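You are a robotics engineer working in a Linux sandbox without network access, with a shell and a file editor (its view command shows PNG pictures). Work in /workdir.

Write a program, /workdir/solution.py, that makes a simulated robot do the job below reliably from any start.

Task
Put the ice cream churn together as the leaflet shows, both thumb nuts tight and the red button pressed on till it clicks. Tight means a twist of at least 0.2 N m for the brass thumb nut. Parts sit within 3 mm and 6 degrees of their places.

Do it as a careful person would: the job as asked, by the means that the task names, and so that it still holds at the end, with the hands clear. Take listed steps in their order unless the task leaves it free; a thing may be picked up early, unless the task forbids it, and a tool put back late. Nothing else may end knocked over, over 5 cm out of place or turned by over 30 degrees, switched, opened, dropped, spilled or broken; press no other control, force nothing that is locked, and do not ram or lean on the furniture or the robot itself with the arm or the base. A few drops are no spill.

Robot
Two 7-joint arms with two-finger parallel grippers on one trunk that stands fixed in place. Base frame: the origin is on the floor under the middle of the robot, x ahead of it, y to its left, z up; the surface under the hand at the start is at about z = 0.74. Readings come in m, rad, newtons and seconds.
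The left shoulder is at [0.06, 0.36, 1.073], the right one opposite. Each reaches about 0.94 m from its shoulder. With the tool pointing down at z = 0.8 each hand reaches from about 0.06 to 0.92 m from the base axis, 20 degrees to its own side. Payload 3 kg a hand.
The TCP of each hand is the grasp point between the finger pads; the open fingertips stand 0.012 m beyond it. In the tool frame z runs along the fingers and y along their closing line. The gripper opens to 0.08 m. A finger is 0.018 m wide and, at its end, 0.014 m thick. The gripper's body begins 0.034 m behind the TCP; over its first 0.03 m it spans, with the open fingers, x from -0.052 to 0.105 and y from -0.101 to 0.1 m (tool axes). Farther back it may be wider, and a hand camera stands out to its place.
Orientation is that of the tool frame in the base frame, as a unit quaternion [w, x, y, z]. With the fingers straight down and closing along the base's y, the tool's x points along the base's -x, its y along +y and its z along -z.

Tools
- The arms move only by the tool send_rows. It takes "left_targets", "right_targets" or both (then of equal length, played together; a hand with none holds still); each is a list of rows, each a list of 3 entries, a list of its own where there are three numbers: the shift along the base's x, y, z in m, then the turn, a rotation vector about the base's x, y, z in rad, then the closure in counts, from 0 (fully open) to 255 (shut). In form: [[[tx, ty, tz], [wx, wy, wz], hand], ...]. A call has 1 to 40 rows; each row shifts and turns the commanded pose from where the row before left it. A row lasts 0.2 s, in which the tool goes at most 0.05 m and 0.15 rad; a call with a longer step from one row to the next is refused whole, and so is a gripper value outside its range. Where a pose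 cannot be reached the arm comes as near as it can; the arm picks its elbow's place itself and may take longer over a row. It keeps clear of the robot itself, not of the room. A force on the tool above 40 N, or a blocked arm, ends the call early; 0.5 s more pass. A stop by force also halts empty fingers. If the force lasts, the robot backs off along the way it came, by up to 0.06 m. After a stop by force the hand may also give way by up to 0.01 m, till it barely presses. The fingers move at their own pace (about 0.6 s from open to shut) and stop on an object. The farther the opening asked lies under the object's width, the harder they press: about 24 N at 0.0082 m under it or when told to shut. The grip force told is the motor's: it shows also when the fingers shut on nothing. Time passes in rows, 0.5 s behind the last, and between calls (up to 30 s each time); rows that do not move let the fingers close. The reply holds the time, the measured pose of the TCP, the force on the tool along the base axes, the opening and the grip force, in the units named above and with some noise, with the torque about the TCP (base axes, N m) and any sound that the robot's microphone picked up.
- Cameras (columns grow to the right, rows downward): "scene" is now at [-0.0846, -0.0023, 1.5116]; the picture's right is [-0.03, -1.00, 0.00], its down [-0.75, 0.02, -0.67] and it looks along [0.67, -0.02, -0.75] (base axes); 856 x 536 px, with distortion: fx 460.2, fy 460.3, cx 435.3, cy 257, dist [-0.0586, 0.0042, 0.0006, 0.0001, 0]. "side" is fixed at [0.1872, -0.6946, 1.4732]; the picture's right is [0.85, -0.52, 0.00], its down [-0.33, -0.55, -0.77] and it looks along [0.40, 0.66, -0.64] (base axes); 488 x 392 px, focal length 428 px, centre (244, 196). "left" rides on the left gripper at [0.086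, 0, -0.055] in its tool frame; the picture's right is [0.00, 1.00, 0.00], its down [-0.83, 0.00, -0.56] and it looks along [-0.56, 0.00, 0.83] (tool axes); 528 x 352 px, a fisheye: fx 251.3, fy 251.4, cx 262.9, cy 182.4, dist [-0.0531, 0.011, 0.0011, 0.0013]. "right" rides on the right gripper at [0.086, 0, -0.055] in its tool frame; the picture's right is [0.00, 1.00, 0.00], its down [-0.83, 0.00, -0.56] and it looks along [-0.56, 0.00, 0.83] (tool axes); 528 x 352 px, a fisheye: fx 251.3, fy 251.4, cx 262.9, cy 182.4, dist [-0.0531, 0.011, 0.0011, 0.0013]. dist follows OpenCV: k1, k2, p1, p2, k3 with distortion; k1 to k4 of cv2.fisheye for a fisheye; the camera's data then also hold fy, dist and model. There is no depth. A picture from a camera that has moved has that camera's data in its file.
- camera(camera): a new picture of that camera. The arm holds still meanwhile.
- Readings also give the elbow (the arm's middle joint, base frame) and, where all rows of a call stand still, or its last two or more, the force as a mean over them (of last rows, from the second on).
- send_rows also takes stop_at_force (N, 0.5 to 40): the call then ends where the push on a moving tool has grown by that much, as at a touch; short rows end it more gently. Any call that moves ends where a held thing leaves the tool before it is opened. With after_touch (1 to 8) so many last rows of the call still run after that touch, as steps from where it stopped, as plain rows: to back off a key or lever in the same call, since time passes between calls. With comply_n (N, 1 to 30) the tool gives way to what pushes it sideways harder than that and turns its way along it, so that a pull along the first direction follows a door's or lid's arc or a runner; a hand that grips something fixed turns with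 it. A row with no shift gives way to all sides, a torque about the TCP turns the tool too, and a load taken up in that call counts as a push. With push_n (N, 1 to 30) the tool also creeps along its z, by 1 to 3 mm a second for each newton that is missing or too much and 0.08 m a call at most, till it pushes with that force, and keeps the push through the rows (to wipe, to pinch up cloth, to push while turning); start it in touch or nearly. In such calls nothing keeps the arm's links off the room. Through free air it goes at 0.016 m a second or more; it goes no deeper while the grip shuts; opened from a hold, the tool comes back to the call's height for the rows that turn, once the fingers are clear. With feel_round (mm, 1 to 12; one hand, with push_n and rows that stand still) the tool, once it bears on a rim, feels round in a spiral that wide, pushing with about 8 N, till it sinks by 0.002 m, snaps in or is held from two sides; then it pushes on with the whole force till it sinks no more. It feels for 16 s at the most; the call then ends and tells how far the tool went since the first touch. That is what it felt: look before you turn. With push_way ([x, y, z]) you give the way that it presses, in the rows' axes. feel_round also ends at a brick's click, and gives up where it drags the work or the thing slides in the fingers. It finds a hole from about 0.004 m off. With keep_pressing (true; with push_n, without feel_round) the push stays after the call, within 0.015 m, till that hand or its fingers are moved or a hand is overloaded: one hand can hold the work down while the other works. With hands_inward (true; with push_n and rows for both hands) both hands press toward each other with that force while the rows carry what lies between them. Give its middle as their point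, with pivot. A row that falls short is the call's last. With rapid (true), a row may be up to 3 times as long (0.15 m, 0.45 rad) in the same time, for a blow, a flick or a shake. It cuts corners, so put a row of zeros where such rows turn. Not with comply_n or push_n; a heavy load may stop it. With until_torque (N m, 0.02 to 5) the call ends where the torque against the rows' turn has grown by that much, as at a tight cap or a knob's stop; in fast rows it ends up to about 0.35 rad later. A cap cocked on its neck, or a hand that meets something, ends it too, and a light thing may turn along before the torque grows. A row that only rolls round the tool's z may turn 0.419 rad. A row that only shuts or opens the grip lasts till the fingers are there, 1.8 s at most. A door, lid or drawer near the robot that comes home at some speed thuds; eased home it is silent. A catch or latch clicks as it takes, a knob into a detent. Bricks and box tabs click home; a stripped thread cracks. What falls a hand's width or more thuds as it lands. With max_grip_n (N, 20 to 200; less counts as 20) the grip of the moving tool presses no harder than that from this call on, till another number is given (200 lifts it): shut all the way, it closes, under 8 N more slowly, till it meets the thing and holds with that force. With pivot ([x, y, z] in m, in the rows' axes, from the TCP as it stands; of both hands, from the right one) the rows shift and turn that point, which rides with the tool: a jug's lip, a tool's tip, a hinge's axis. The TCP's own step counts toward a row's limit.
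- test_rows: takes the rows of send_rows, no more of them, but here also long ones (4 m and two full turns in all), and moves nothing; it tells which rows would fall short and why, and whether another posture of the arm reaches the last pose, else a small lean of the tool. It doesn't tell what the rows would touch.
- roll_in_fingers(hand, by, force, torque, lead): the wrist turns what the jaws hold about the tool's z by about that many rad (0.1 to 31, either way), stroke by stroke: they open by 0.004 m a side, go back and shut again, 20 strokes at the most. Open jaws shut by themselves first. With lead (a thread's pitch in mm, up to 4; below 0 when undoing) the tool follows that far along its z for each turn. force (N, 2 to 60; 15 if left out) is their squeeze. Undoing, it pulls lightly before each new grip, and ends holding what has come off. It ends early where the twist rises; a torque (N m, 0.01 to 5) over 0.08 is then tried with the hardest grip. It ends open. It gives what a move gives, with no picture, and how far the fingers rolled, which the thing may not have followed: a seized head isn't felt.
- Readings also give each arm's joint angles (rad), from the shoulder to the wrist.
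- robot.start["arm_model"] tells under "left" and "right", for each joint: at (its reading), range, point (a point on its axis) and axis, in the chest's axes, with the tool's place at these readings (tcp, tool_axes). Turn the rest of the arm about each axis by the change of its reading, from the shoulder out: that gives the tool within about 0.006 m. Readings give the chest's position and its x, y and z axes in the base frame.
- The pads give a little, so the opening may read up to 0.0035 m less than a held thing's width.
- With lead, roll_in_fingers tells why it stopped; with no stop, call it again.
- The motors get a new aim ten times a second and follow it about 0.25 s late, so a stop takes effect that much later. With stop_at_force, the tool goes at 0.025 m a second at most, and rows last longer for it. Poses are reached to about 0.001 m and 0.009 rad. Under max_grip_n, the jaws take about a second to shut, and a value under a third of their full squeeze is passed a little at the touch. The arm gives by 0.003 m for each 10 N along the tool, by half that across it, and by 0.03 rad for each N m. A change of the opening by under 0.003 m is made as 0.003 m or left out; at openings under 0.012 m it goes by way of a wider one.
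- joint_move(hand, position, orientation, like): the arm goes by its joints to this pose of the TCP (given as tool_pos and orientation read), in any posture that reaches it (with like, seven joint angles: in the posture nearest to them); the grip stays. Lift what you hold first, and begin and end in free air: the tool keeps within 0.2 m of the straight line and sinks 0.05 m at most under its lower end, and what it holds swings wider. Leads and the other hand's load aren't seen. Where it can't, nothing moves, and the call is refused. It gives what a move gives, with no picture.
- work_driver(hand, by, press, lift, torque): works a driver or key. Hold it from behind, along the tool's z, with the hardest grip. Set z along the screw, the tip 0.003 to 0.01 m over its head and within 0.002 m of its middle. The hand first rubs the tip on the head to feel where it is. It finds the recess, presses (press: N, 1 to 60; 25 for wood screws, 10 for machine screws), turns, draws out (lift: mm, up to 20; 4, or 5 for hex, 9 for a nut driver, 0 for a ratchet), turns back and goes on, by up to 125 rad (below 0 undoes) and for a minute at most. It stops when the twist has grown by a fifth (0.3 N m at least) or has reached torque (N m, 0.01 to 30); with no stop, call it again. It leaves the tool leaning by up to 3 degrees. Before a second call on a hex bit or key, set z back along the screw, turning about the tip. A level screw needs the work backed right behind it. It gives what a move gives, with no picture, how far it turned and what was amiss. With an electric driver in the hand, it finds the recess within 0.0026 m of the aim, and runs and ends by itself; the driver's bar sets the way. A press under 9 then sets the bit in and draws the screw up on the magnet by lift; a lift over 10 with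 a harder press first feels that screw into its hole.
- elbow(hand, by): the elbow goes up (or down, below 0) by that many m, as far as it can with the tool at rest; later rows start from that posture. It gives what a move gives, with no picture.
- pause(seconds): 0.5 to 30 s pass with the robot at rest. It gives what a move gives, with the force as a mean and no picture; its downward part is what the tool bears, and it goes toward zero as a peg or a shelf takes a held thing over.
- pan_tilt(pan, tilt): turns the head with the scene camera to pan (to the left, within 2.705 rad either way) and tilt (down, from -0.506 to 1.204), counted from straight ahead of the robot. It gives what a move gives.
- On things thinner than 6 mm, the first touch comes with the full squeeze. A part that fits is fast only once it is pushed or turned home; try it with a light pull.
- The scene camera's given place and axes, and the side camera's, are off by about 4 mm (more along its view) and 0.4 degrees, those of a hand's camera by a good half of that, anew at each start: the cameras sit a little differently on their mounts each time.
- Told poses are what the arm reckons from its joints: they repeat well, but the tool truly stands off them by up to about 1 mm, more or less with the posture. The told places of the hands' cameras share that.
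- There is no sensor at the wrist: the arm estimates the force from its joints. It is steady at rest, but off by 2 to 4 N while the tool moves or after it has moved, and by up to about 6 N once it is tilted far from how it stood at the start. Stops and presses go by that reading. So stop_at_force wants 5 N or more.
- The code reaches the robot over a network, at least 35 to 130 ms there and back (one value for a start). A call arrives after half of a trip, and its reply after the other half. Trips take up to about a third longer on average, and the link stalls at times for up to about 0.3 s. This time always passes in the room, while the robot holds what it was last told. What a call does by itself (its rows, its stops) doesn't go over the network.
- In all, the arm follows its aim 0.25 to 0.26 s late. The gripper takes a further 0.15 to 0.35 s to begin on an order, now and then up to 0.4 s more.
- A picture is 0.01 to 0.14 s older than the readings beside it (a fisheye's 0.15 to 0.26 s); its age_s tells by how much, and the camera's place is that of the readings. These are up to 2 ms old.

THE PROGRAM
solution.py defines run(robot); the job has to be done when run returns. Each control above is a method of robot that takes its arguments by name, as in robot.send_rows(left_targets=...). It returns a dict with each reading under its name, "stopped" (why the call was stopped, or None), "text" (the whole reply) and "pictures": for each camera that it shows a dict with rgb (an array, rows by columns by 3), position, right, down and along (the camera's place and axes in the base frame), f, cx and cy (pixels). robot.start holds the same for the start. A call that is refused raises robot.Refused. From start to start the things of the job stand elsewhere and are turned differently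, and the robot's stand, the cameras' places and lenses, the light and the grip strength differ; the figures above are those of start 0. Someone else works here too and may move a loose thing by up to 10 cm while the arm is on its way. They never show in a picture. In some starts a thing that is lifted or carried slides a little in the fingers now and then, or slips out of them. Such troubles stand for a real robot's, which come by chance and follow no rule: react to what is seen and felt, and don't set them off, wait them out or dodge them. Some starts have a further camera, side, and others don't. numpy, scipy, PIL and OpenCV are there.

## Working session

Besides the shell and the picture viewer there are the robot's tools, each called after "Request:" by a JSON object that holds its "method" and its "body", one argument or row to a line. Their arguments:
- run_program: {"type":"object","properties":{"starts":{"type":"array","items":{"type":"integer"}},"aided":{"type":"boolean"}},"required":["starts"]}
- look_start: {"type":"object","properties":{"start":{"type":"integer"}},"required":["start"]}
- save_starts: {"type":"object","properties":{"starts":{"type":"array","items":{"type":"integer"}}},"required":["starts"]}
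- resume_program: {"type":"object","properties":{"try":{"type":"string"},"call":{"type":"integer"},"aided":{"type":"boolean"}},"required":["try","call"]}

Start 0 reads:
clock: 0.0
left_tool_pos: [0.6259, 0.2227, 1.1123]
left_orientation: [0.0, 0.0, 1.0, 0.0]
left_force: [0.0, 0.0, 0.0]
left_torque: [0.0, 0.0, 0.0]
left_opening: 0.08
left_grip_force: 0.0
left_joint angles: [0.159, 0.077, 0.08, 1.866, -0.007, 1.201, 0.243]
left_elbow: [0.1641, 0.3361, 1.3821]
right_tool_pos: [0.5439, -0.2958, 1.1243]
right_orientation: [-0.001, 0.0, 1.0, 0.0]
right_force: [0.0, 0.0, 0.0]
right_torque: [0.0, 0.0, 0.0]
right_opening: 0.08
right_grip_force: 0.1
right_joint angles: [0.047, -0.215, 0.079, 2.169, 0.017, 1.187, 0.117]
right_elbow: [0.073, -0.3529, 1.399]
chest position: [-0.0, -0.0, 1.0729]
chest axes: [[1.0, 0.0, 0.0], [0.0, 1.0, 0.0], [0.0, 0.0, 1.0]]
head pan, tilt: [-0.03, 0.843]
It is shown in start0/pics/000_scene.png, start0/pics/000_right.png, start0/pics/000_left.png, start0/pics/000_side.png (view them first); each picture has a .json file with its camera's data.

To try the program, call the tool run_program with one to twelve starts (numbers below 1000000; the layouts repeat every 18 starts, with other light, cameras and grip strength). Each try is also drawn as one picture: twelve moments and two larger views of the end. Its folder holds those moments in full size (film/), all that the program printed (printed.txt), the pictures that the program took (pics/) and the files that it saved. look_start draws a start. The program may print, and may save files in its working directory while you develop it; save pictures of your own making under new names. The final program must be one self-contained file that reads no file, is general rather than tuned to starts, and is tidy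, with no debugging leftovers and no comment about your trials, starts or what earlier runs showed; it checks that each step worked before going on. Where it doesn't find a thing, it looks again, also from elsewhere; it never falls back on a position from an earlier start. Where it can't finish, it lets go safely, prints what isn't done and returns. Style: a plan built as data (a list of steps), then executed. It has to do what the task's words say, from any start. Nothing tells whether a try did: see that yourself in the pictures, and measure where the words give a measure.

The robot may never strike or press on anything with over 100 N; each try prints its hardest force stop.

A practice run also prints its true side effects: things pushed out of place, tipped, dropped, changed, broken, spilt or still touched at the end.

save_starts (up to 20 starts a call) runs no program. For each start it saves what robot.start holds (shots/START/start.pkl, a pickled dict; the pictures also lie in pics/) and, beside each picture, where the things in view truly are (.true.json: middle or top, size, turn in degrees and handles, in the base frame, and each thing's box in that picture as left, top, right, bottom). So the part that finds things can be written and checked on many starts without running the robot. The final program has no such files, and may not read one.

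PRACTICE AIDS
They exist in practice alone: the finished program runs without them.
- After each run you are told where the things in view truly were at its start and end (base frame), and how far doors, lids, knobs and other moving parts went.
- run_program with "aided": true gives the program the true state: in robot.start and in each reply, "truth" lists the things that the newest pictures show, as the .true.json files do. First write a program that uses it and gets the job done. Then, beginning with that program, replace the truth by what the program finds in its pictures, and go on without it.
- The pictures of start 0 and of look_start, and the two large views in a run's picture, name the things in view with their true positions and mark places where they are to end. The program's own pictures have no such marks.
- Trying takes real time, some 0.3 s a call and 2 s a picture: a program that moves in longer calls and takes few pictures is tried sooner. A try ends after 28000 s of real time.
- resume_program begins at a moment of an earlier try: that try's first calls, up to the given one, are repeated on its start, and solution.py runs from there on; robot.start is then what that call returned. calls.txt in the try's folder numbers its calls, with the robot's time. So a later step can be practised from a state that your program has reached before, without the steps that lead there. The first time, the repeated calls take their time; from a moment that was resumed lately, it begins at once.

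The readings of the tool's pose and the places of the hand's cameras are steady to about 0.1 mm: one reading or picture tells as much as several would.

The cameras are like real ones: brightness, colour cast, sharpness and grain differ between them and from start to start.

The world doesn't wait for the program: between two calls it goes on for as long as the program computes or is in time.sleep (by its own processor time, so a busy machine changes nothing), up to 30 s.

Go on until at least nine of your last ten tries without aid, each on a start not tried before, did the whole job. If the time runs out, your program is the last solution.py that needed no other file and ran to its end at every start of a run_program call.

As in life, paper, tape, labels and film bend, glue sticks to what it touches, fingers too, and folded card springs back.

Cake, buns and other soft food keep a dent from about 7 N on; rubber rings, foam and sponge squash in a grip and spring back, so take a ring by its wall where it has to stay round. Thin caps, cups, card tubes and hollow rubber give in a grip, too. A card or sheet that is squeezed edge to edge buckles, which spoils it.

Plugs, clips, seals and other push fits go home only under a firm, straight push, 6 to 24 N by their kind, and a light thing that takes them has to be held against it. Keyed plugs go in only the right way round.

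```bash
cd /workdir; ls -laR . | head -50; cat start0/pics/*.json; nproc; free -g; python3 -V; pip list 2>/dev/null
```

```text
.:
total 16
drwxr-xr-x  4 agent agent 4096 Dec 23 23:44 .
drwxr-xr-x 22 root  root  4096 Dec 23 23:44 ..
drwxr-xr-x  2 agent agent 4096 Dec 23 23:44 pics
drwxr-xr-x  3 agent agent 4096 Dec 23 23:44 start0

./pics:
total 8
drwxr-xr-x 2 agent agent 4096 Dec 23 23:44 .
drwxr-xr-x 4 agent agent 4096 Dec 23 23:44 ..

./start0:
total 12
drwxr-xr-x 3 agent agent 4096 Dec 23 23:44 .
drwxr-xr-x 4 agent agent 4096 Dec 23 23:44 ..
drwxr-xr-x 2 agent agent 4096 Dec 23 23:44 pics

./start0/pics:
total 1240
drwxr-xr-x 2 agent agent   4096 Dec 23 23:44 .
drwxr-xr-x 3 agent agent   4096 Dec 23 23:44 ..
-rw-r--r-- 1 agent agent    271 Jan  1  1970 000_left.json
-rw-r--r-- 1 agent agent 244995 Jan  1  1970 000_left.png
-rw-r--r-- 1 agent agent    269 Jan  1  1970 000_right.json
-rw-r--r-- 1 agent agent 212230 Jan  1  1970 000_right.png
-rw-r--r-- 1 agent agent    278 Jan  1  1970 000_scene.json
-rw-r--r-- 1 agent agent 492605 Jan  1  1970 000_scene.png
-rw-r--r-- 1 agent agent    197 Jan  1  1970 000_side.json
-rw-r--r-- 1 agent agent 287316 Jan  1  1970 000_side.png
{"position": [0.5407, 0.222, 1.1671], "right": [0.0004, 1.0, -0.0004], "down": [0.8275, -0.0002, 0.5615], "along": [0.5615, -0.0005, -0.8275], "f": 251.3, "cx": 262.9, "cy": 182.4, "fy": 251.4, "dist": [-0.0531, 0.011, 0.0011, 0.0013], "model": "fisheye", "age_s": 0.221}{"position": [0.4592, -0.2961, 1.1782], "right": [0.0, 1.0, -0.0007], "down": [0.8278, 0.0004, 0.5611], "along": [0.5611, -0.0005, -0.8278], "f": 251.3, "cx": 262.9, "cy": 182.4, "fy": 251.4, "dist": [-0.0531, 0.011, 0.0011, 0.0013], "model": "fisheye", "age_s": 0.169}{"position": [-0.0846, -0.0023, 1.5116], "right": [-0.0294, -0.9996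, 0.0], "down": [-0.7458, 0.022, -0.6658], "along": [0.6655, -0.0196, -0.7461], "f": 460.2, "cx": 435.3, "cy": 257.0, "fy": 460.3, "dist": [-0.0586, 0.0042, 0.0006, 0.0001, 0], "model": "radial", "age_s": 0.036}{"position": [0.1872, -0.6946, 1.4732], "right": [0.8528, -0.5222, 0.0], "down": [-0.3342, -0.5458, -0.7684], "along": [0.4013, 0.6553, -0.64], "f": 427.5, "cx": 244.0, "cy": 196.0, "age_s": 0.092}2
               total        used        free      shared  buff/cache   available
Mem:               3           0           3           0           0           3
Swap:              0           0           0
Python 3.13.15
```

View /workdir/start0/pics/000_scene.png

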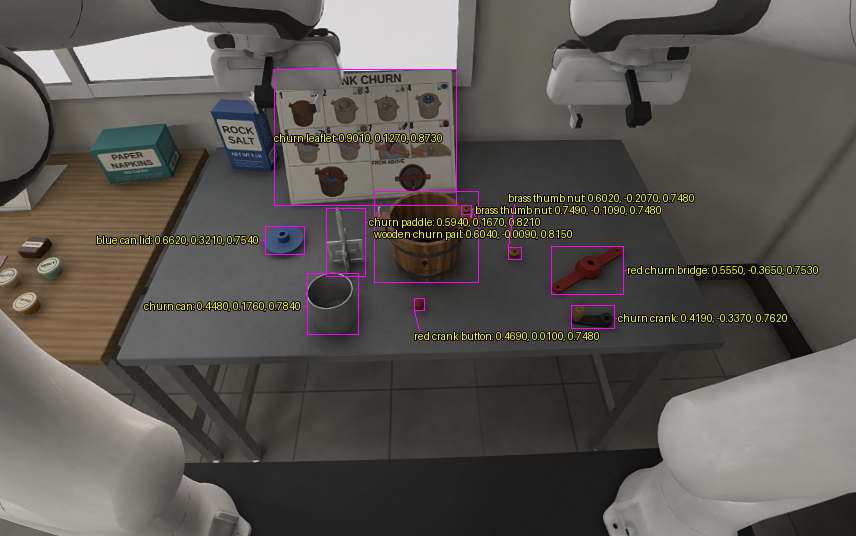

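View /workdir/start0/pics/000_right.png

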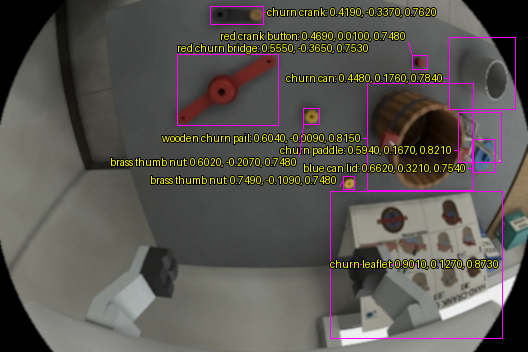

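View /workdir/start0/pics/000_left.png

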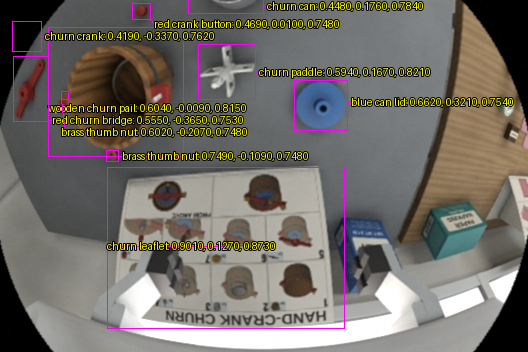

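View /workdir/start0/pics/000_side.png

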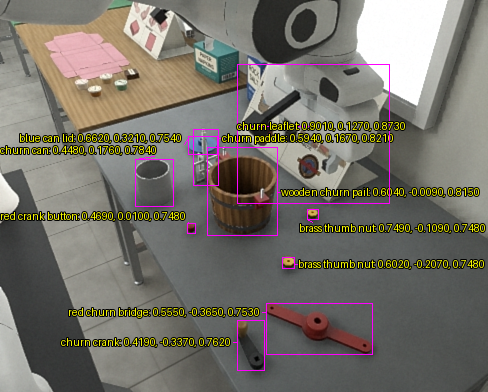

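Request:
{"method": "save_starts", "body": {
  "starts": [0,1,2,3,4,5,6,7,8,9,10,11,12,13,14,15,16,17]
}}

```text
shots/0: start.pkl, pics/000_scene.true.json, pics/000_right.true.json, pics/000_left.true.json, pics/000_side.true.json
shots/1: start.pkl, pics/000_scene.true.json, pics/000_right.true.json, pics/000_left.true.json, pics/000_side.true.json
shots/2: start.pkl, pics/000_scene.true.json, pics/000_right.true.json, pics/000_left.true.json, pics/000_side.true.json
shots/3: start.pkl, pics/000_scene.true.json, pics/000_right.true.json, pics/000_left.true.json, pics/000_side.true.json
shots/4: start.pkl, pics/000_scene.true.json, pics/000_right.true.json, pics/000_left.true.json, pics/000_side.true.json
shots/5: start.pkl, pics/000_scene.true.json, pics/000_right.true.json, pics/000_left.true.json, pics/000_side.true.json
shots/6: start.pkl, pics/000_scene.true.json, pics/000_right.true.json, pics/000_left.true.json, pics/000_side.true.json
shots/7: start.pkl, pics/000_scene.true.json, pics/000_right.true.json, pics/000_left.true.json, pics/000_side.true.json
shots/8: start.pkl, pics/000_scene.true.json, pics/000_right.true.json, pics/000_left.true.json, pics/000_side.true.json
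shots/9: start.pkl, pics/000_scene.true.json, pics/000_right.true.json, pics/000_left.true.json, pics/000_side.true.json
shots/10: start.pkl, pics/000_scene.true.json, pics/000_right.true.json, pics/000_left.true.json, pics/000_side.true.json
shots/11: start.pkl, pics/000_scene.true.json, pics/000_right.true.json, pics/000_left.true.json, pics/000_side.true.json
shots/12: start.pkl, pics/000_scene.true.json, pics/000_right.true.json, pics/000_left.true.json, pics/000_side.true.json
shots/13: start.pkl, pics/000_scene.true.json, pics/000_right.true.json, pics/000_left.true.json, pics/000_side.true.json
shots/14: start.pkl, pics/000_scene.true.json, pics/000_right.true.json, pics/000_left.true.json, pics/000_side.true.json
shots/15: start.pkl, pics/000_scene.true.json, pics/000_right.true.json, pics/000_left.true.json, pics/000_side.true.json
shots/16: start.pkl, pics/000_scene.true.json, pics/000_right.true.json, pics/000_left.true.json, pics/000_side.true.json
shots/17: start.pkl, pics/000_scene.true.json, pics/000_right.true.json, pics/000_left.true.json, pics/000_side.true.json
```

```bash
cd /workdir; ls -R shots/0 shots/1; cat shots/0/pics/000_scene.true.json; python3 -c "
import pickle
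d=pickle.load(open('shots/0/start.pkl','rb'))
for k,v in d.items():
    if k=='pictures':
        for c,p in v.items(): print(c,{a:(b if a!='rgb' else b.shape) for a,b in p.items()})
    else: print(k,repr(v))
"; python3 -c "import cv2,scipy,numpy;print(cv2.__version__,scipy.__version__,numpy.__version__)"; python3 -c "import matplotlib"; python3 -c "import sklearn"; python3 -c "import torch"; which gcc g++ cc
```

```text
shots/0:
pics
start.pkl

shots/0/pics:
000_left.json
000_left.png
000_left.true.json
000_right.json
000_right.png
000_right.true.json
000_scene.json
000_scene.png
000_scene.true.json
000_side.json
000_side.png
000_side.true.json

shots/1:
pics
start.pkl

shots/1/pics:
000_left.json
000_left.png
000_left.true.json
000_right.json
000_right.png
000_right.true.json
000_scene.json
000_scene.png
000_scene.true.json
000_side.json
000_side.png
000_side.true.json
{"time_s": 0.0, "things": [{"name": "wooden churn pail", "centre": [0.604, -0.009, 0.815], "size": [0.212, 0.164, 0.15], "yaw": -93.0, "tilt": 0, "foot_top_z": [0.74, 0.89], "box": [374, 191, 478, 282]}, {"name": "churn can", "centre": [0.448, 0.176, 0.784], "size": [0.086, 0.086, 0.088], "yaw": -94.0, "tilt": 0, "foot_top_z": [0.74, 0.828], "box": [307, 273, 358, 334]}, {"name": "churn paddle", "centre": [0.594, 0.167, 0.821], "size": [0.077, 0.077, 0.163], "yaw": 4.0, "tilt": 0, "foot_top_z": [0.74, 0.903], "box": [326, 208, 365, 276]}, {"name": "blue can lid", "centre": [0.662, 0.321, 0.754], "size": [0.09, 0.09, 0.028], "yaw": 48.0, "tilt": 0, "foot_top_z": [0.74, 0.768], "box": [265, 226, 304, 254]}, {"name": "red churn bridge", "centre": [0.555, -0.365, 0.753], "size": [0.212, 0.054, 0.026], "yaw": 122.0, "tilt": 0, "foot_top_z": [0.74, 0.766], "box": [551, 246, 623, 294]}, {"name": "churn crank",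 "centre": [0.419, -0.337, 0.762], "size": [0.083, 0.025, 0.044], "yaw": 84.0, "tilt": 0, "foot_top_z": [0.74, 0.784], "box": [571, 305, 614, 328]}, {"name": "brass thumb nut", "centre": [0.749, -0.109, 0.748], "size": [0.027, 0.027, 0.016], "yaw": 43.0, "tilt": 0, "foot_top_z": [0.74, 0.756], "box": [461, 205, 471, 214]}, {"name": "brass thumb nut", "centre": [0.602, -0.207, 0.748], "size": [0.027, 0.027, 0.016], "yaw": -104.0, "tilt": 0, "foot_top_z": [0.74, 0.756], "box": [508, 247, 521, 259]}, {"name": "red crank button", "centre": [0.469, 0.01, 0.748], "size": [0.02, 0.02, 0.016], "yaw": -49.0, "tilt": 0, "foot_top_z": [0.74, 0.756], "box": [414, 298, 424, 310]}, {"name": "churn leaflet", "centre": [0.901, 0.127, 0.873], "size": [0.42, 0.193, 0.265], "yaw": -86.0, "tilt": 0, "foot_top_z": [0.74, 1.005], "box": [274, 69, 456, 205]}]}stopped None
text 'clock: 0.0\nleft_tool_pos: [0.6259, 0.2227, 1.1123]\nleft_orientation: [0.0, 0.0, 1.0, 0.0]\nleft_force: [0.0, 0.0, 0.0]\nleft_torque: [0.0, 0.0, 0.0]\nleft_opening: 0.08\nleft_grip_force: 0.0\nleft_joint angles: [0.159, 0.077, 0.08, 1.866, -0.007, 1.201, 0.243]\nleft_elbow: [0.1641, 0.3361, 1.3821]\nright_tool_pos: [0.5439, -0.2958, 1.1243]\nright_orientation: [-0.001, 0.0, 1.0, 0.0]\nright_force: [0.0, 0.0, 0.0]\nright_torque: [0.0, 0.0, 0.0]\nright_opening: 0.08\nright_grip_force: 0.1\nright_joint angles: [0.047, -0.215, 0.079, 2.169, 0.017, 1.187, 0.117]\nright_elbow: [0.073, -0.3529, 1.399]\nchest position: [-0.0, -0.0, 1.0729]\nchest axes: [[1.0, 0.0, 0.0], [0.0, 1.0, 0.0], [0.0, 0.0, 1.0]]\nhead pan, tilt: [-0.03, 0.843]'
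clock 0.0
left_tool_pos [0.6259, 0.2227, 1.1123]
left_orientation [0.0, 0.0, 1.0, 0.0]
left_force [0.0, 0.0, 0.0]
left_torque [0.0, 0.0, 0.0]
left_opening 0.08
left_grip_force 0.0
left_joint angles [0.159, 0.077, 0.08, 1.866, -0.007, 1.201, 0.243]
left_elbow [0.1641, 0.3361, 1.3821]
right_tool_pos [0.5439, -0.2958, 1.1243]
right_orientation [-0.001, 0.0, 1.0, 0.0]
right_force [0.0, 0.0, 0.0]
right_torque [0.0, 0.0, 0.0]
right_opening 0.08
right_grip_force 0.1
right_joint angles [0.047, -0.215, 0.079, 2.169, 0.017, 1.187, 0.117]
right_elbow [0.073, -0.3529, 1.399]
chest position [-0.0, -0.0, 1.0729]
chest axes [[1.0, 0.0, 0.0], [0.0, 1.0, 0.0], [0.0, 0.0, 1.0]]
head pan, tilt [-0.03, 0.843]
scene {'position': array([-0.0846, -0.0023,  1.5116]), 'right': array([-0.0294, -0.9996,  0.    ]), 'down': array([-0.7458,  0.022 , -0.6658]), 'along': array([ 0.6655, -0.0196, -0.7461]), 'f': 460.2, 'cx': 435.3, 'cy': 257.0, 'fy': 460.3, 'dist': array([-0.0586,  0.0042,  0.0006,  0.0001,  0.    ]), 'model': 'radial', 'age_s': 0.036, 'rgb': (536, 856, 3)}
right {'position': array([ 0.4592, -0.2961,  1.1782]), 'right': array([ 0.e+00,  1.e+00, -7.e-04]), 'down': array([8.278e-01, 4.000e-04, 5.611e-01]), 'along': array([ 5.611e-01, -5.000e-04, -8.278e-01]), 'f': 251.3, 'cx': 262.9, 'cy': 182.4, 'fy': 251.4, 'dist': array([-0.0531,  0.011 ,  0.0011,  0.0013]), 'model': 'fisheye', 'age_s': 0.169, 'rgb': (352, 528, 3)}
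left {'position': array([0.5407, 0.222 , 1.1671]), 'right': array([ 4.e-04,  1.e+00, -4.e-04]), 'down': array([ 8.275e-01, -2.000e-04,  5.615e-01]), 'along': array([ 5.615e-01, -5.000e-04, -8.275e-01]), 'f': 251.3, 'cx': 262.9, 'cy': 182.4, 'fy': 251.4, 'dist': array([-0.0531,  0.011 ,  0.0011,  0.0013]), 'model': 'fisheye', 'age_s': 0.221, 'rgb': (352, 528, 3)}
side {'position': array([ 0.1872, -0.6946,  1.4732]), 'right': array([ 0.8528, -0.5222,  0.    ]), 'down': array([-0.3342, -0.5458, -0.7684]), 'along': array([ 0.4013,  0.6553, -0.64  ]), 'f': 427.5, 'cx': 244.0, 'cy': 196.0, 'age_s': 0.092, 'rgb': (392, 488, 3)}
arm_model {'left': {'at': [0.1597, 0.07732, 0.08116, 1.86488, -0.00698, 1.20044, 0.24312], 'range': [[-2.86234, 2.86234], [-1.72788, 1.72788], [-2.86234, 2.86234], [0.10472, 3.03687], [-2.86234, 2.86234], [-0.57596, 3.12414], [-3.64774, 2.07694]], 'point': [[0.06, 0.36, 0.0], [0.06, 0.36, 0.0], [0.0841, 0.3561, 0.3151], [0.164, 0.3365, 0.3087], [0.5405, 0.2437, 0.2463], [0.5405, 0.2437, 0.2463], [0.6258, 0.2226, 0.1393]], 'axis': [[0.0, 0.0, -1.0], [0.159, 0.9873, 0.0], [-0.0762, 0.0123, -0.997], [0.2383, 0.9712, -0.0063], [-0.9045, 0.2242, 0.3627], [0.2407, 0.9706, 0.0002], [0.0007, -0.0004, 1.0]], 'slides': [False, False, False, False, False, False, False], 'tcp': [0.6258, 0.2226, 0.0393], 'tool_axes': [[-1.0, -0.0001, 0.0007], [-0.0001, 1.0, 0.0004], [-0.0007, 0.0004, -1.0]]}, 'right': {'at': [0.0473, -0.21468, 0.07854, 2.16997, 0.01815, 1.18665, 0.11676], 'range': [[-2.86234, 2.86234], [-1.72788, 1.72788], [-2.86234, 2.86234], [0.10472, 3.03687], [-2.86234, 2.86234], [-0.57596, 3.12414], [-3.64774, 2.07694]], 'point': [[0.06, -0.36, 0.0], [0.06, -0.36, 0.0], [-0.0072, -0.3632, 0.3087], [0.0727, -0.3529, 0.3263], [0.4568, -0.3062, 0.2584], [0.4568, -0.3062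, 0.2584], [0.544, -0.2959, 0.1513]], 'axis': [[0.0, 0.0, 1.0], [-0.0473, 0.9989, 0.0], [-0.2128, -0.0101, 0.9771], [-0.1237, 0.9922, -0.0167], [0.9204, 0.1084, -0.3757], [-0.1169, 0.9931, 0.0002], [-0.001, 0.0, -1.0]], 'slides': [False, False, False, False, False, False, False], 'tcp': [0.5439, -0.2959, 0.0513], 'tool_axes': [[-1.0, -0.0004, 0.001], [-0.0004, 1.0, 0.0], [-0.001, 0.0, -1.0]]}}
4.12.0 1.16.1 2.3.5Traceback (most recent call last):
  File "<string>", line 1, in <module>
    import matplotlib
ModuleNotFoundError: No module named 'matplotlib'
Traceback (most recent call last):
  File "<string>", line 1, in <module>
    import sklearn
ModuleNotFoundError: No module named 'sklearn'
Traceback (most recent call last):
  File "<string>", line 1, in <module>
    import torch
ModuleNotFoundError: No module named 'torch'
which: no gcc in (/usr/local/sbin:/usr/local/bin:/usr/sbin:/usr/bin:/sbin:/bin)
which: no g++ in (/usr/local/sbin:/usr/local/bin:/usr/sbin:/usr/bin:/sbin:/bin)
which: no cc in (/usr/local/sbin:/usr/local/bin:/usr/sbin:/usr/bin:/sbin:/bin)
```

```bash
cd /workdir; mkdir -p dev view; cat > dev/mont.py <<'E'
import pickle,json,numpy as np,cv2
for g in range(3):
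    ims=[]
    for s in range(g*6,g*6+6):
        d=pickle.load(open(f'shots/{s}/start.pkl','rb'))
        im=d['pictures']['scene']['rgb'].copy()
        cv2.putText(im,str(s),(10,30),0,1,(255,255,0),2)
        ims.append(im)
    M=np.vstack([np.hstack(ims[i:i+2]) for i in (0,2,4)])
    cv2.imwrite(f'view/m{g}.png',M[...,::-1])
for s in range(18):
    d=pickle.load(open(f'shots/{s}/start.pkl','rb'))
    T={}
    print('---',s,list(d['pictures']),d['left_tool_pos'],d['right_tool_pos'],d['head pan, tilt'],d['chest position'])
    for t in json.load(open(f'shots/{s}/pics/000_scene.true.json'))['things']:
        print('  ',t['name'],t['centre'],t['size'],t['yaw'],t['tilt'],t['foot_top_z'],{k:v for k,v in t.items() if k not in ('name','centre','size','yaw','tilt','foot_top_z','box')})
E
python3 dev/mont.py
```

```text
--- 0 ['scene', 'right', 'left', 'side'] [0.6259, 0.2227, 1.1123] [0.5439, -0.2958, 1.1243] [-0.03, 0.843] [-0.0, -0.0, 1.0729]
   wooden churn pail [0.604, -0.009, 0.815] [0.212, 0.164, 0.15] -93.0 0 [0.74, 0.89] {}
   churn can [0.448, 0.176, 0.784] [0.086, 0.086, 0.088] -94.0 0 [0.74, 0.828] {}
   churn paddle [0.594, 0.167, 0.821] [0.077, 0.077, 0.163] 4.0 0 [0.74, 0.903] {}
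   blue can lid [0.662, 0.321, 0.754] [0.09, 0.09, 0.028] 48.0 0 [0.74, 0.768] {}
   red churn bridge [0.555, -0.365, 0.753] [0.212, 0.054, 0.026] 122.0 0 [0.74, 0.766] {}
   churn crank [0.419, -0.337, 0.762] [0.083, 0.025, 0.044] 84.0 0 [0.74, 0.784] {}
   brass thumb nut [0.749, -0.109, 0.748] [0.027, 0.027, 0.016] 43.0 0 [0.74, 0.756] {}
   brass thumb nut [0.602, -0.207, 0.748] [0.027, 0.027, 0.016] -104.0 0 [0.74, 0.756] {}
   red crank button [0.469, 0.01, 0.748] [0.02, 0.02, 0.016] -49.0 0 [0.74, 0.756] {}
   churn leaflet [0.901, 0.127, 0.873] [0.42, 0.193, 0.265] -86.0 0 [0.74, 1.005] {}
--- 1 ['scene', 'right', 'left', 'side'] [0.5675, 0.1678, 1.0734] [0.5626, -0.2239, 1.0439] [0.134, 0.81] [0.0, -0.0001, 1.0729]
   wooden churn pail [0.545, 0.104, 0.815] [0.212, 0.164, 0.15] -73.0 0 [0.74, 0.89] {}
   churn can [0.546, 0.323, 0.784] [0.086, 0.086, 0.088] -118.0 0 [0.74, 0.828] {}
   churn paddle [0.667, 0.309, 0.821] [0.077, 0.077, 0.163] 4.0 0 [0.74, 0.903] {}
   blue can lid [0.573, 0.503, 0.754] [0.09, 0.09, 0.028] 24.0 0 [0.74, 0.768] {}
   red churn bridge [0.695, -0.324, 0.753] [0.212, 0.054, 0.026] -87.0 0 [0.74, 0.766] {}
   churn crank [0.702, 0.057, 0.762] [0.083, 0.025, 0.044] -70.0 0 [0.74, 0.784] {}
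   brass thumb nut [0.572, -0.164, 0.748] [0.027, 0.027, 0.016] -10.0 0 [0.74, 0.756] {}
   brass thumb nut [0.773, -0.074, 0.748] [0.027, 0.027, 0.016] -137.0 0 [0.74, 0.756] {}
   red crank button [0.862, -0.163, 0.748] [0.02, 0.02, 0.016] 38.0 0 [0.74, 0.756] {}
   churn leaflet [0.935, 0.2, 0.873] [0.42, 0.193, 0.265] -92.0 0 [0.74, 1.005] {}
--- 2 ['scene', 'right', 'left', 'side'] [0.6139, 0.2684, 1.0567] [0.5482, -0.1984, 1.097] [0.187, 0.852] [0.0, 0.0001, 1.0731]
   wooden churn pail [0.566, 0.086, 0.815] [0.212, 0.164, 0.15] -94.0 0 [0.74, 0.89] {}
   churn can [0.464, 0.297, 0.784] [0.086, 0.086, 0.088] -48.0 0 [0.74, 0.828] {}
   churn paddle [0.667, 0.284, 0.821] [0.077, 0.077, 0.163] -123.0 0 [0.74, 0.903] {}
   blue can lid [0.497, 0.525, 0.754] [0.09, 0.09, 0.028] -145.0 0 [0.74, 0.768] {}
   red churn bridge [0.653, -0.288, 0.753] [0.212, 0.054, 0.026] -18.0 0 [0.74, 0.766] {}
   churn crank [0.466, -0.355, 0.762] [0.083, 0.025, 0.044] 54.0 0 [0.74, 0.784] {}
   brass thumb nut [0.674, -0.132, 0.748] [0.027, 0.027, 0.016] -59.0 0 [0.74, 0.756] {}
   brass thumb nut [0.39, 0.148, 0.748] [0.027, 0.027, 0.016] -142.0 0 [0.74, 0.756] {}
   red crank button [0.458, -0.126, 0.748] [0.02, 0.02, 0.016] 89.0 0 [0.74, 0.756] {}
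   churn leaflet [0.854, 0.147, 0.873] [0.42, 0.193, 0.265] -93.0 0 [0.74, 1.005] {}
--- 3 ['scene', 'right', 'left', 'side'] [0.5867, 0.3053, 1.1106] [0.6683, -0.1667, 1.1239] [0.162, 0.784] [-0.0, -0.0001, 1.073]
   wooden churn pail [0.69, 0.1, 0.815] [0.212, 0.164, 0.15] -90.0 0 [0.74, 0.89] {}
   churn can [0.546, 0.522, 0.784] [0.086, 0.086, 0.088] -152.0 0 [0.74, 0.828] {}
   churn paddle [0.692, 0.455, 0.821] [0.077, 0.077, 0.163] 54.0 0 [0.74, 0.903] {}
   blue can lid [0.52, 0.175, 0.754] [0.09, 0.09, 0.028] 105.0 0 [0.74, 0.768] {}
   red churn bridge [0.735, -0.109, 0.753] [0.212, 0.054, 0.026] 23.0 0 [0.74, 0.766] {}
   churn crank [0.612, 0.302, 0.762] [0.083, 0.025, 0.044] 86.0 0 [0.74, 0.784] {}
   brass thumb nut [0.817, 0.124, 0.748] [0.027, 0.027, 0.016] 9.0 0 [0.74, 0.756] {}
   brass thumb nut [0.497, -0.217, 0.748] [0.027, 0.027, 0.016] 109.0 0 [0.74, 0.756] {}
   red crank button [0.535, -0.123, 0.748] [0.02, 0.02, 0.016] 52.0 0 [0.74, 0.756] {}
--- 4 ['scene', 'right', 'left', 'side'] [0.5346, 0.2263, 1.1195] [0.6535, -0.2312, 1.0997] [0.117, 0.796] [-0.0001, -0.0, 1.0728]
   wooden churn pail [0.767, 0.235, 0.815] [0.212, 0.164, 0.15] -100.0 0 [0.74, 0.89] {}
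   churn can [0.562, 0.249, 0.784] [0.086, 0.086, 0.088] -30.0 0 [0.74, 0.828] {}
   churn paddle [0.517, 0.041, 0.821] [0.077, 0.077, 0.163] 175.0 0 [0.74, 0.903] {}
   blue can lid [0.559, 0.409, 0.754] [0.09, 0.09, 0.028] -143.0 0 [0.74, 0.768] {}
   red churn bridge [0.781, -0.339, 0.753] [0.212, 0.054, 0.026] 66.0 0 [0.74, 0.766] {}
   churn crank [0.778, -0.059, 0.762] [0.083, 0.025, 0.044] -18.0 0 [0.74, 0.784] {}
   brass thumb nut [0.652, -0.1, 0.748] [0.027, 0.027, 0.016] -85.0 0 [0.74, 0.756] {}
   brass thumb nut [0.588, -0.168, 0.748] [0.027, 0.027, 0.016] -116.0 0 [0.74, 0.756] {}
   red crank button [0.648, -0.162, 0.748] [0.02, 0.02, 0.016] 4.0 0 [0.74, 0.756] {}
--- 5 ['scene', 'right', 'left', 'side'] [0.538, 0.143, 1.0677] [0.4529, -0.273, 1.075] [-0.009, 0.789] [0.0001, 0.0001, 1.0731]
   wooden churn pail [0.73, -0.133, 0.815] [0.212, 0.164, 0.15] 166.0 0 [0.74, 0.89] {}
   churn can [0.75, 0.32, 0.784] [0.086, 0.086, 0.088] 53.0 0 [0.74, 0.828] {}
   churn paddle [0.712, 0.13, 0.821] [0.077, 0.077, 0.163] 65.0 0 [0.74, 0.903] {}
   blue can lid [0.539, 0.245, 0.754] [0.09, 0.09, 0.028] 172.0 0 [0.74, 0.768] {}
   red churn bridge [0.742, -0.4, 0.753] [0.212, 0.054, 0.026] -115.0 0 [0.74, 0.766] {}
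   churn crank [0.549, -0.127, 0.762] [0.083, 0.025, 0.044] -103.0 0 [0.74, 0.784] {}
   brass thumb nut [0.57, 0.117, 0.748] [0.027, 0.027, 0.016] -98.0 0 [0.74, 0.756] {}
   brass thumb nut [0.523, -0.255, 0.748] [0.027, 0.027, 0.016] 45.0 0 [0.74, 0.756] {}
   red crank button [0.565, -0.003, 0.748] [0.02, 0.02, 0.016] -84.0 0 [0.74, 0.756] {}
--- 6 ['scene', 'right', 'left', 'side'] [0.5525, 0.2389, 1.071] [0.524, -0.1812, 1.0844] [0.03, 0.777] [0.0001, 0.0001, 1.0731]
   wooden churn pail [0.665, 0.132, 0.815] [0.212, 0.164, 0.15] 90.0 0 [0.74, 0.89] {}
   churn can [0.673, 0.334, 0.784] [0.086, 0.086, 0.088] -14.0 0 [0.74, 0.828] {}
   churn paddle [0.82, 0.281, 0.821] [0.077, 0.077, 0.163] -1.0 0 [0.74, 0.903] {}
   blue can lid [0.687, 0.537, 0.754] [0.09, 0.09, 0.028] -128.0 0 [0.74, 0.768] {}
   red churn bridge [0.77, -0.06, 0.753] [0.212, 0.054, 0.026] -1.0 0 [0.74, 0.766] {}
   churn crank [0.564, -0.172, 0.762] [0.083, 0.025, 0.044] -86.0 0 [0.74, 0.784] {}
   brass thumb nut [0.76, -0.144, 0.748] [0.027, 0.027, 0.016] -108.0 0 [0.74, 0.756] {}
   brass thumb nut [0.53, 0.032, 0.748] [0.027, 0.027, 0.016] -137.0 0 [0.74, 0.756] {}
   red crank button [0.589, -0.281, 0.748] [0.02, 0.02, 0.016] 169.0 0 [0.74, 0.756] {}
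--- 7 ['scene', 'right', 'left', 'side'] [0.6051, 0.3313, 1.0289] [0.5256, -0.1989, 1.0572] [0.368, 0.771] [-0.0, 0.0, 1.073]
   wooden churn pail [0.589, 0.035, 0.815] [0.212, 0.164, 0.15] -173.0 0 [0.74, 0.89] {}
   churn can [0.752, 0.419, 0.784] [0.086, 0.086, 0.088] -54.0 0 [0.74, 0.828] {}
   churn paddle [0.791, 0.184, 0.821] [0.077, 0.077, 0.163] -69.0 0 [0.74, 0.903] {}
   blue can lid [0.504, 0.416, 0.754] [0.09, 0.09, 0.028] -26.0 0 [0.74, 0.768] {}
   red churn bridge [0.84, -0.191, 0.753] [0.212, 0.054, 0.026] -5.0 0 [0.74, 0.766] {}
   churn crank [0.745, -0.009, 0.762] [0.083, 0.025, 0.044] 89.0 0 [0.74, 0.784] {}
   brass thumb nut [0.575, 0.219, 0.748] [0.027, 0.027, 0.016] -133.0 0 [0.74, 0.756] {}
   brass thumb nut [0.736, 0.098, 0.748] [0.027, 0.027, 0.016] 174.0 0 [0.74, 0.756] {}
   red crank button [0.558, -0.186, 0.748] [0.02, 0.02, 0.016] 46.0 0 [0.74, 0.756] {}
--- 8 ['scene', 'right', 'left', 'side'] [0.6334, 0.2894, 1.0766] [0.592, -0.2449, 1.125] [0.093, 0.796] [-0.0001, -0.0, 1.0731]
   wooden churn pail [0.71, 0.098, 0.815] [0.212, 0.164, 0.15] 88.0 0 [0.74, 0.89] {}
   churn can [0.489, 0.428, 0.784] [0.086, 0.086, 0.088] 107.0 0 [0.74, 0.828] {}
   churn paddle [0.737, 0.272, 0.821] [0.077, 0.077, 0.163] 98.0 0 [0.74, 0.903] {}
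   blue can lid [0.731, 0.469, 0.754] [0.09, 0.09, 0.028] -39.0 0 [0.74, 0.768] {}
   red churn bridge [0.715, -0.213, 0.753] [0.212, 0.054, 0.026] 50.0 0 [0.74, 0.766] {}
   churn crank [0.573, -0.165, 0.762] [0.083, 0.025, 0.044] 105.0 0 [0.74, 0.784] {}
   brass thumb nut [0.507, -0.312, 0.748] [0.027, 0.027, 0.016] -74.0 0 [0.74, 0.756] {}
   brass thumb nut [0.454, 0.083, 0.748] [0.027, 0.027, 0.016] -140.0 0 [0.74, 0.756] {}
   red crank button [0.541, -0.016, 0.748] [0.02, 0.02, 0.016] 131.0 0 [0.74, 0.756] {}
   churn leaflet [0.944, 0.088, 0.873] [0.42, 0.193, 0.265] -88.0 0 [0.74, 1.005] {}
--- 9 ['scene', 'right', 'left', 'side'] [0.6764, 0.1669, 1.0436] [0.4592, -0.2784, 1.0392] [0.138, 0.838] [0.0002, 0.0001, 1.073]
   wooden churn pail [0.617, 0.068, 0.815] [0.212, 0.164, 0.15] -63.0 0 [0.74, 0.89] {}
   churn can [0.524, 0.287, 0.784] [0.086, 0.086, 0.088] 84.0 0 [0.74, 0.828] {}
   churn paddle [0.429, 0.155, 0.821] [0.077, 0.077, 0.163] -95.0 0 [0.74, 0.903] {}
   blue can lid [0.686, 0.48, 0.754] [0.09, 0.09, 0.028] 4.0 0 [0.74, 0.768] {}
   red churn bridge [0.662, -0.289, 0.753] [0.212, 0.054, 0.026] -4.0 0 [0.74, 0.766] {}
   churn crank [0.615, -0.142, 0.762] [0.083, 0.025, 0.044] -31.0 0 [0.74, 0.784] {}
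   brass thumb nut [0.513, -0.117, 0.748] [0.027, 0.027, 0.016] 87.0 0 [0.74, 0.756] {}
   brass thumb nut [0.462, -0.327, 0.748] [0.027, 0.027, 0.016] 89.0 0 [0.74, 0.756] {}
   red crank button [0.503, -0.173, 0.748] [0.02, 0.02, 0.016] 56.0 0 [0.74, 0.756] {}
   churn leaflet [0.884, 0.151, 0.873] [0.42, 0.193, 0.265] -80.0 0 [0.74, 1.005] {}
--- 10 ['scene', 'right', 'left', 'side'] [0.5481, 0.2848, 1.131] [0.6205, -0.2413, 1.049] [0.197, 0.808] [0.0001, 0.0, 1.073]
   wooden churn pail [0.661, 0.165, 0.815] [0.212, 0.164, 0.15] -101.0 0 [0.74, 0.89] {}
   churn can [0.48, 0.099, 0.784] [0.086, 0.086, 0.088] -117.0 0 [0.74, 0.828] {}
   churn paddle [0.739, 0.405, 0.821] [0.077, 0.077, 0.163] 134.0 0 [0.74, 0.903] {}
   blue can lid [0.562, 0.446, 0.754] [0.09, 0.09, 0.028] 78.0 0 [0.74, 0.768] {}
   red churn bridge [0.713, -0.129, 0.753] [0.212, 0.054, 0.026] -83.0 0 [0.74, 0.766] {}
   churn crank [0.542, 0.334, 0.762] [0.083, 0.025, 0.044] -172.0 0 [0.74, 0.784] {}
   brass thumb nut [0.792, -0.11, 0.748] [0.027, 0.027, 0.016] -159.0 0 [0.74, 0.756] {}
   brass thumb nut [0.588, -0.026, 0.748] [0.027, 0.027, 0.016] 131.0 0 [0.74, 0.756] {}
   red crank button [0.564, -0.151, 0.748] [0.02, 0.02, 0.016] 49.0 0 [0.74, 0.756] {}
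--- 11 ['scene', 'right', 'left', 'side'] [0.5306, 0.3122, 1.1195] [0.5033, -0.1398, 1.0595] [0.255, 0.892] [-0.0001, 0.0001, 1.0729]
   wooden churn pail [0.526, 0.059, 0.815] [0.212, 0.164, 0.15] -88.0 0 [0.74, 0.89] {}
   churn can [0.425, 0.28, 0.784] [0.086, 0.086, 0.088] -164.0 0 [0.74, 0.828] {}
   churn paddle [0.622, 0.305, 0.821] [0.077, 0.077, 0.163] 8.0 0 [0.74, 0.903] {}
   blue can lid [0.536, 0.5, 0.754] [0.09, 0.09, 0.028] -121.0 0 [0.74, 0.768] {}
   red churn bridge [0.632, -0.253, 0.753] [0.212, 0.054, 0.026] 14.0 0 [0.74, 0.766] {}
   churn crank [0.408, -0.151, 0.762] [0.083, 0.025, 0.044] -8.0 0 [0.74, 0.784] {}
   brass thumb nut [0.652, 0.005, 0.748] [0.027, 0.027, 0.016] -57.0 0 [0.74, 0.756] {}
   brass thumb nut [0.56, -0.117, 0.748] [0.027, 0.027, 0.016] -178.0 0 [0.74, 0.756] {}
   red crank button [0.353, -0.05, 0.748] [0.02, 0.02, 0.016] -39.0 0 [0.74, 0.756] {}
--- 12 ['scene', 'right', 'left', 'side'] [0.4954, 0.1783, 1.0993] [0.5533, -0.2317, 1.0323] [0.063, 0.77] [0.0001, 0.0, 1.0729]
   wooden churn pail [0.771, -0.002, 0.815] [0.212, 0.164, 0.15] 101.0 0 [0.74, 0.89] {}
   churn can [0.59, 0.084, 0.784] [0.086, 0.086, 0.088] 112.0 0 [0.74, 0.828] {}
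   churn paddle [0.912, 0.349, 0.821] [0.077, 0.077, 0.163] -117.0 0 [0.74, 0.903] {}
   blue can lid [0.639, 0.461, 0.754] [0.09, 0.09, 0.028] 11.0 0 [0.74, 0.768] {}
   red churn bridge [0.785, -0.342, 0.753] [0.212, 0.054, 0.026] -9.0 0 [0.74, 0.766] {}
   churn crank [0.756, -0.222, 0.762] [0.083, 0.025, 0.044] -118.0 0 [0.74, 0.784] {}
   brass thumb nut [0.549, -0.011, 0.748] [0.027, 0.027, 0.016] 167.0 0 [0.74, 0.756] {}
   brass thumb nut [0.637, -0.203, 0.748] [0.027, 0.027, 0.016] -44.0 0 [0.74, 0.756] {}
   red crank button [0.628, -0.071, 0.748] [0.02, 0.02, 0.016] -163.0 0 [0.74, 0.756] {}
--- 13 ['scene', 'right', 'left', 'side'] [0.6635, 0.2027, 1.1318] [0.5901, -0.3729, 1.0458] [0.038, 0.784] [0.0001, -0.0001, 1.0729]
   wooden churn pail [0.781, -0.039, 0.815] [0.212, 0.164, 0.15] -168.0 0 [0.74, 0.89] {}
   churn can [0.578, 0.01, 0.784] [0.086, 0.086, 0.088] 152.0 0 [0.74, 0.828] {}
   churn paddle [0.62, 0.138, 0.821] [0.077, 0.077, 0.163] -64.0 0 [0.74, 0.903] {}
   blue can lid [0.746, 0.316, 0.754] [0.09, 0.09, 0.028] 176.0 0 [0.74, 0.768] {}
   red churn bridge [0.77, -0.211, 0.753] [0.212, 0.054, 0.026] -175.0 0 [0.74, 0.766] {}
   churn crank [0.57, -0.129, 0.762] [0.083, 0.025, 0.044] -91.0 0 [0.74, 0.784] {}
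   brass thumb nut [0.712, -0.32, 0.748] [0.027, 0.027, 0.016] -175.0 0 [0.74, 0.756] {}
   brass thumb nut [0.599, -0.292, 0.748] [0.027, 0.027, 0.016] 47.0 0 [0.74, 0.756] {}
   red crank button [0.654, -0.332, 0.748] [0.02, 0.02, 0.016] 48.0 0 [0.74, 0.756] {}
--- 14 ['scene', 'right', 'left', 'side'] [0.6415, 0.2538, 1.1277] [0.5387, -0.1962, 1.1031] [0.138, 0.813] [0.0, -0.0, 1.0732]
   wooden churn pail [0.677, 0.108, 0.815] [0.212, 0.164, 0.15] 6.0 0 [0.74, 0.89] {}
   churn can [0.733, 0.485, 0.784] [0.086, 0.086, 0.088] -178.0 0 [0.74, 0.828] {}
   churn paddle [0.489, 0.172, 0.821] [0.077, 0.077, 0.163] 124.0 0 [0.74, 0.903] {}
   blue can lid [0.648, 0.325, 0.754] [0.09, 0.09, 0.028] -15.0 0 [0.74, 0.768] {}
   red churn bridge [0.835, -0.183, 0.753] [0.212, 0.054, 0.026] 6.0 0 [0.74, 0.766] {}
   churn crank [0.524, -0.234, 0.762] [0.083, 0.025, 0.044] -111.0 0 [0.74, 0.784] {}
   brass thumb nut [0.763, -0.036, 0.748] [0.027, 0.027, 0.016] 125.0 0 [0.74, 0.756] {}
   brass thumb nut [0.679, -0.09, 0.748] [0.027, 0.027, 0.016] -175.0 0 [0.74, 0.756] {}
   red crank button [0.65, -0.024, 0.748] [0.02, 0.02, 0.016] -164.0 0 [0.74, 0.756] {}
   churn leaflet [0.94, 0.152, 0.873] [0.42, 0.193, 0.265] -98.0 0 [0.74, 1.005] {}
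--- 15 ['scene', 'right', 'left', 'side'] [0.5844, 0.2512, 1.064] [0.5026, -0.2448, 1.1318] [0.098, 0.796] [-0.0, 0.0001, 1.0729]
   wooden churn pail [0.675, 0.081, 0.815] [0.212, 0.164, 0.15] -145.0 0 [0.74, 0.89] {}
   churn can [0.468, 0.14, 0.784] [0.086, 0.086, 0.088] -2.0 0 [0.74, 0.828] {}
   churn paddle [0.747, 0.293, 0.821] [0.077, 0.077, 0.163] -176.0 0 [0.74, 0.903] {}
   blue can lid [0.565, 0.398, 0.754] [0.09, 0.09, 0.028] 8.0 0 [0.74, 0.768] {}
   red churn bridge [0.714, -0.258, 0.753] [0.212, 0.054, 0.026] 79.0 0 [0.74, 0.766] {}
   churn crank [0.548, -0.243, 0.762] [0.083, 0.025, 0.044] -140.0 0 [0.74, 0.784] {}
   brass thumb nut [0.445, -0.022, 0.748] [0.027, 0.027, 0.016] -100.0 0 [0.74, 0.756] {}
   brass thumb nut [0.57, -0.115, 0.748] [0.027, 0.027, 0.016] 157.0 0 [0.74, 0.756] {}
   red crank button [0.581, -0.342, 0.748] [0.02, 0.02, 0.016] -176.0 0 [0.74, 0.756] {}
--- 16 ['scene', 'right', 'left', 'side'] [0.5256, 0.2829, 1.0618] [0.6605, -0.1548, 1.0703] [0.08, 0.757] [0.0001, -0.0001, 1.0732]
   wooden churn pail [0.74, 0.15, 0.815] [0.212, 0.164, 0.15] -90.0 0 [0.74, 0.89] {}
   churn can [0.643, 0.395, 0.784] [0.086, 0.086, 0.088] 115.0 0 [0.74, 0.828] {}
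   churn paddle [0.818, 0.357, 0.821] [0.077, 0.077, 0.163] -38.0 0 [0.74, 0.903] {}
   blue can lid [0.831, 0.502, 0.754] [0.09, 0.09, 0.028] -102.0 0 [0.74, 0.768] {}
   red churn bridge [0.558, -0.135, 0.753] [0.212, 0.054, 0.026] 89.0 0 [0.74, 0.766] {}
   churn crank [0.582, 0.097, 0.762] [0.083, 0.025, 0.044] -35.0 0 [0.74, 0.784] {}
   brass thumb nut [0.876, 0.091, 0.748] [0.027, 0.027, 0.016] -14.0 0 [0.74, 0.756] {}
   brass thumb nut [0.59, 0.178, 0.748] [0.027, 0.027, 0.016] 158.0 0 [0.74, 0.756] {}
   red crank button [0.632, -0.179, 0.748] [0.02, 0.02, 0.016] 35.0 0 [0.74, 0.756] {}
--- 17 ['scene', 'right', 'left', 'side'] [0.4596, 0.2506, 1.0896] [0.6593, -0.2157, 1.0737] [0.066, 0.857] [0.0001, -0.0, 1.0729]
   wooden churn pail [0.524, 0.123, 0.815] [0.212, 0.164, 0.15] 0.0 0 [0.74, 0.89] {}
   churn can [0.425, 0.304, 0.784] [0.086, 0.086, 0.088] 62.0 0 [0.74, 0.828] {}
   churn paddle [0.628, 0.313, 0.821] [0.077, 0.077, 0.163] 46.0 0 [0.74, 0.903] {}
   blue can lid [0.47, 0.461, 0.754] [0.09, 0.09, 0.028] 56.0 0 [0.74, 0.768] {}
   red churn bridge [0.565, -0.261, 0.753] [0.212, 0.054, 0.026] 76.0 0 [0.74, 0.766] {}
   churn crank [0.415, -0.117, 0.762] [0.083, 0.025, 0.044] -9.0 0 [0.74, 0.784] {}
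   brass thumb nut [0.68, 0.091, 0.748] [0.027, 0.027, 0.016] 153.0 0 [0.74, 0.756] {}
   brass thumb nut [0.385, -0.182, 0.748] [0.027, 0.027, 0.016] -76.0 0 [0.74, 0.756] {}
   red crank button [0.488, -0.094, 0.748] [0.02, 0.02, 0.016] -131.0 0 [0.74, 0.756] {}
```

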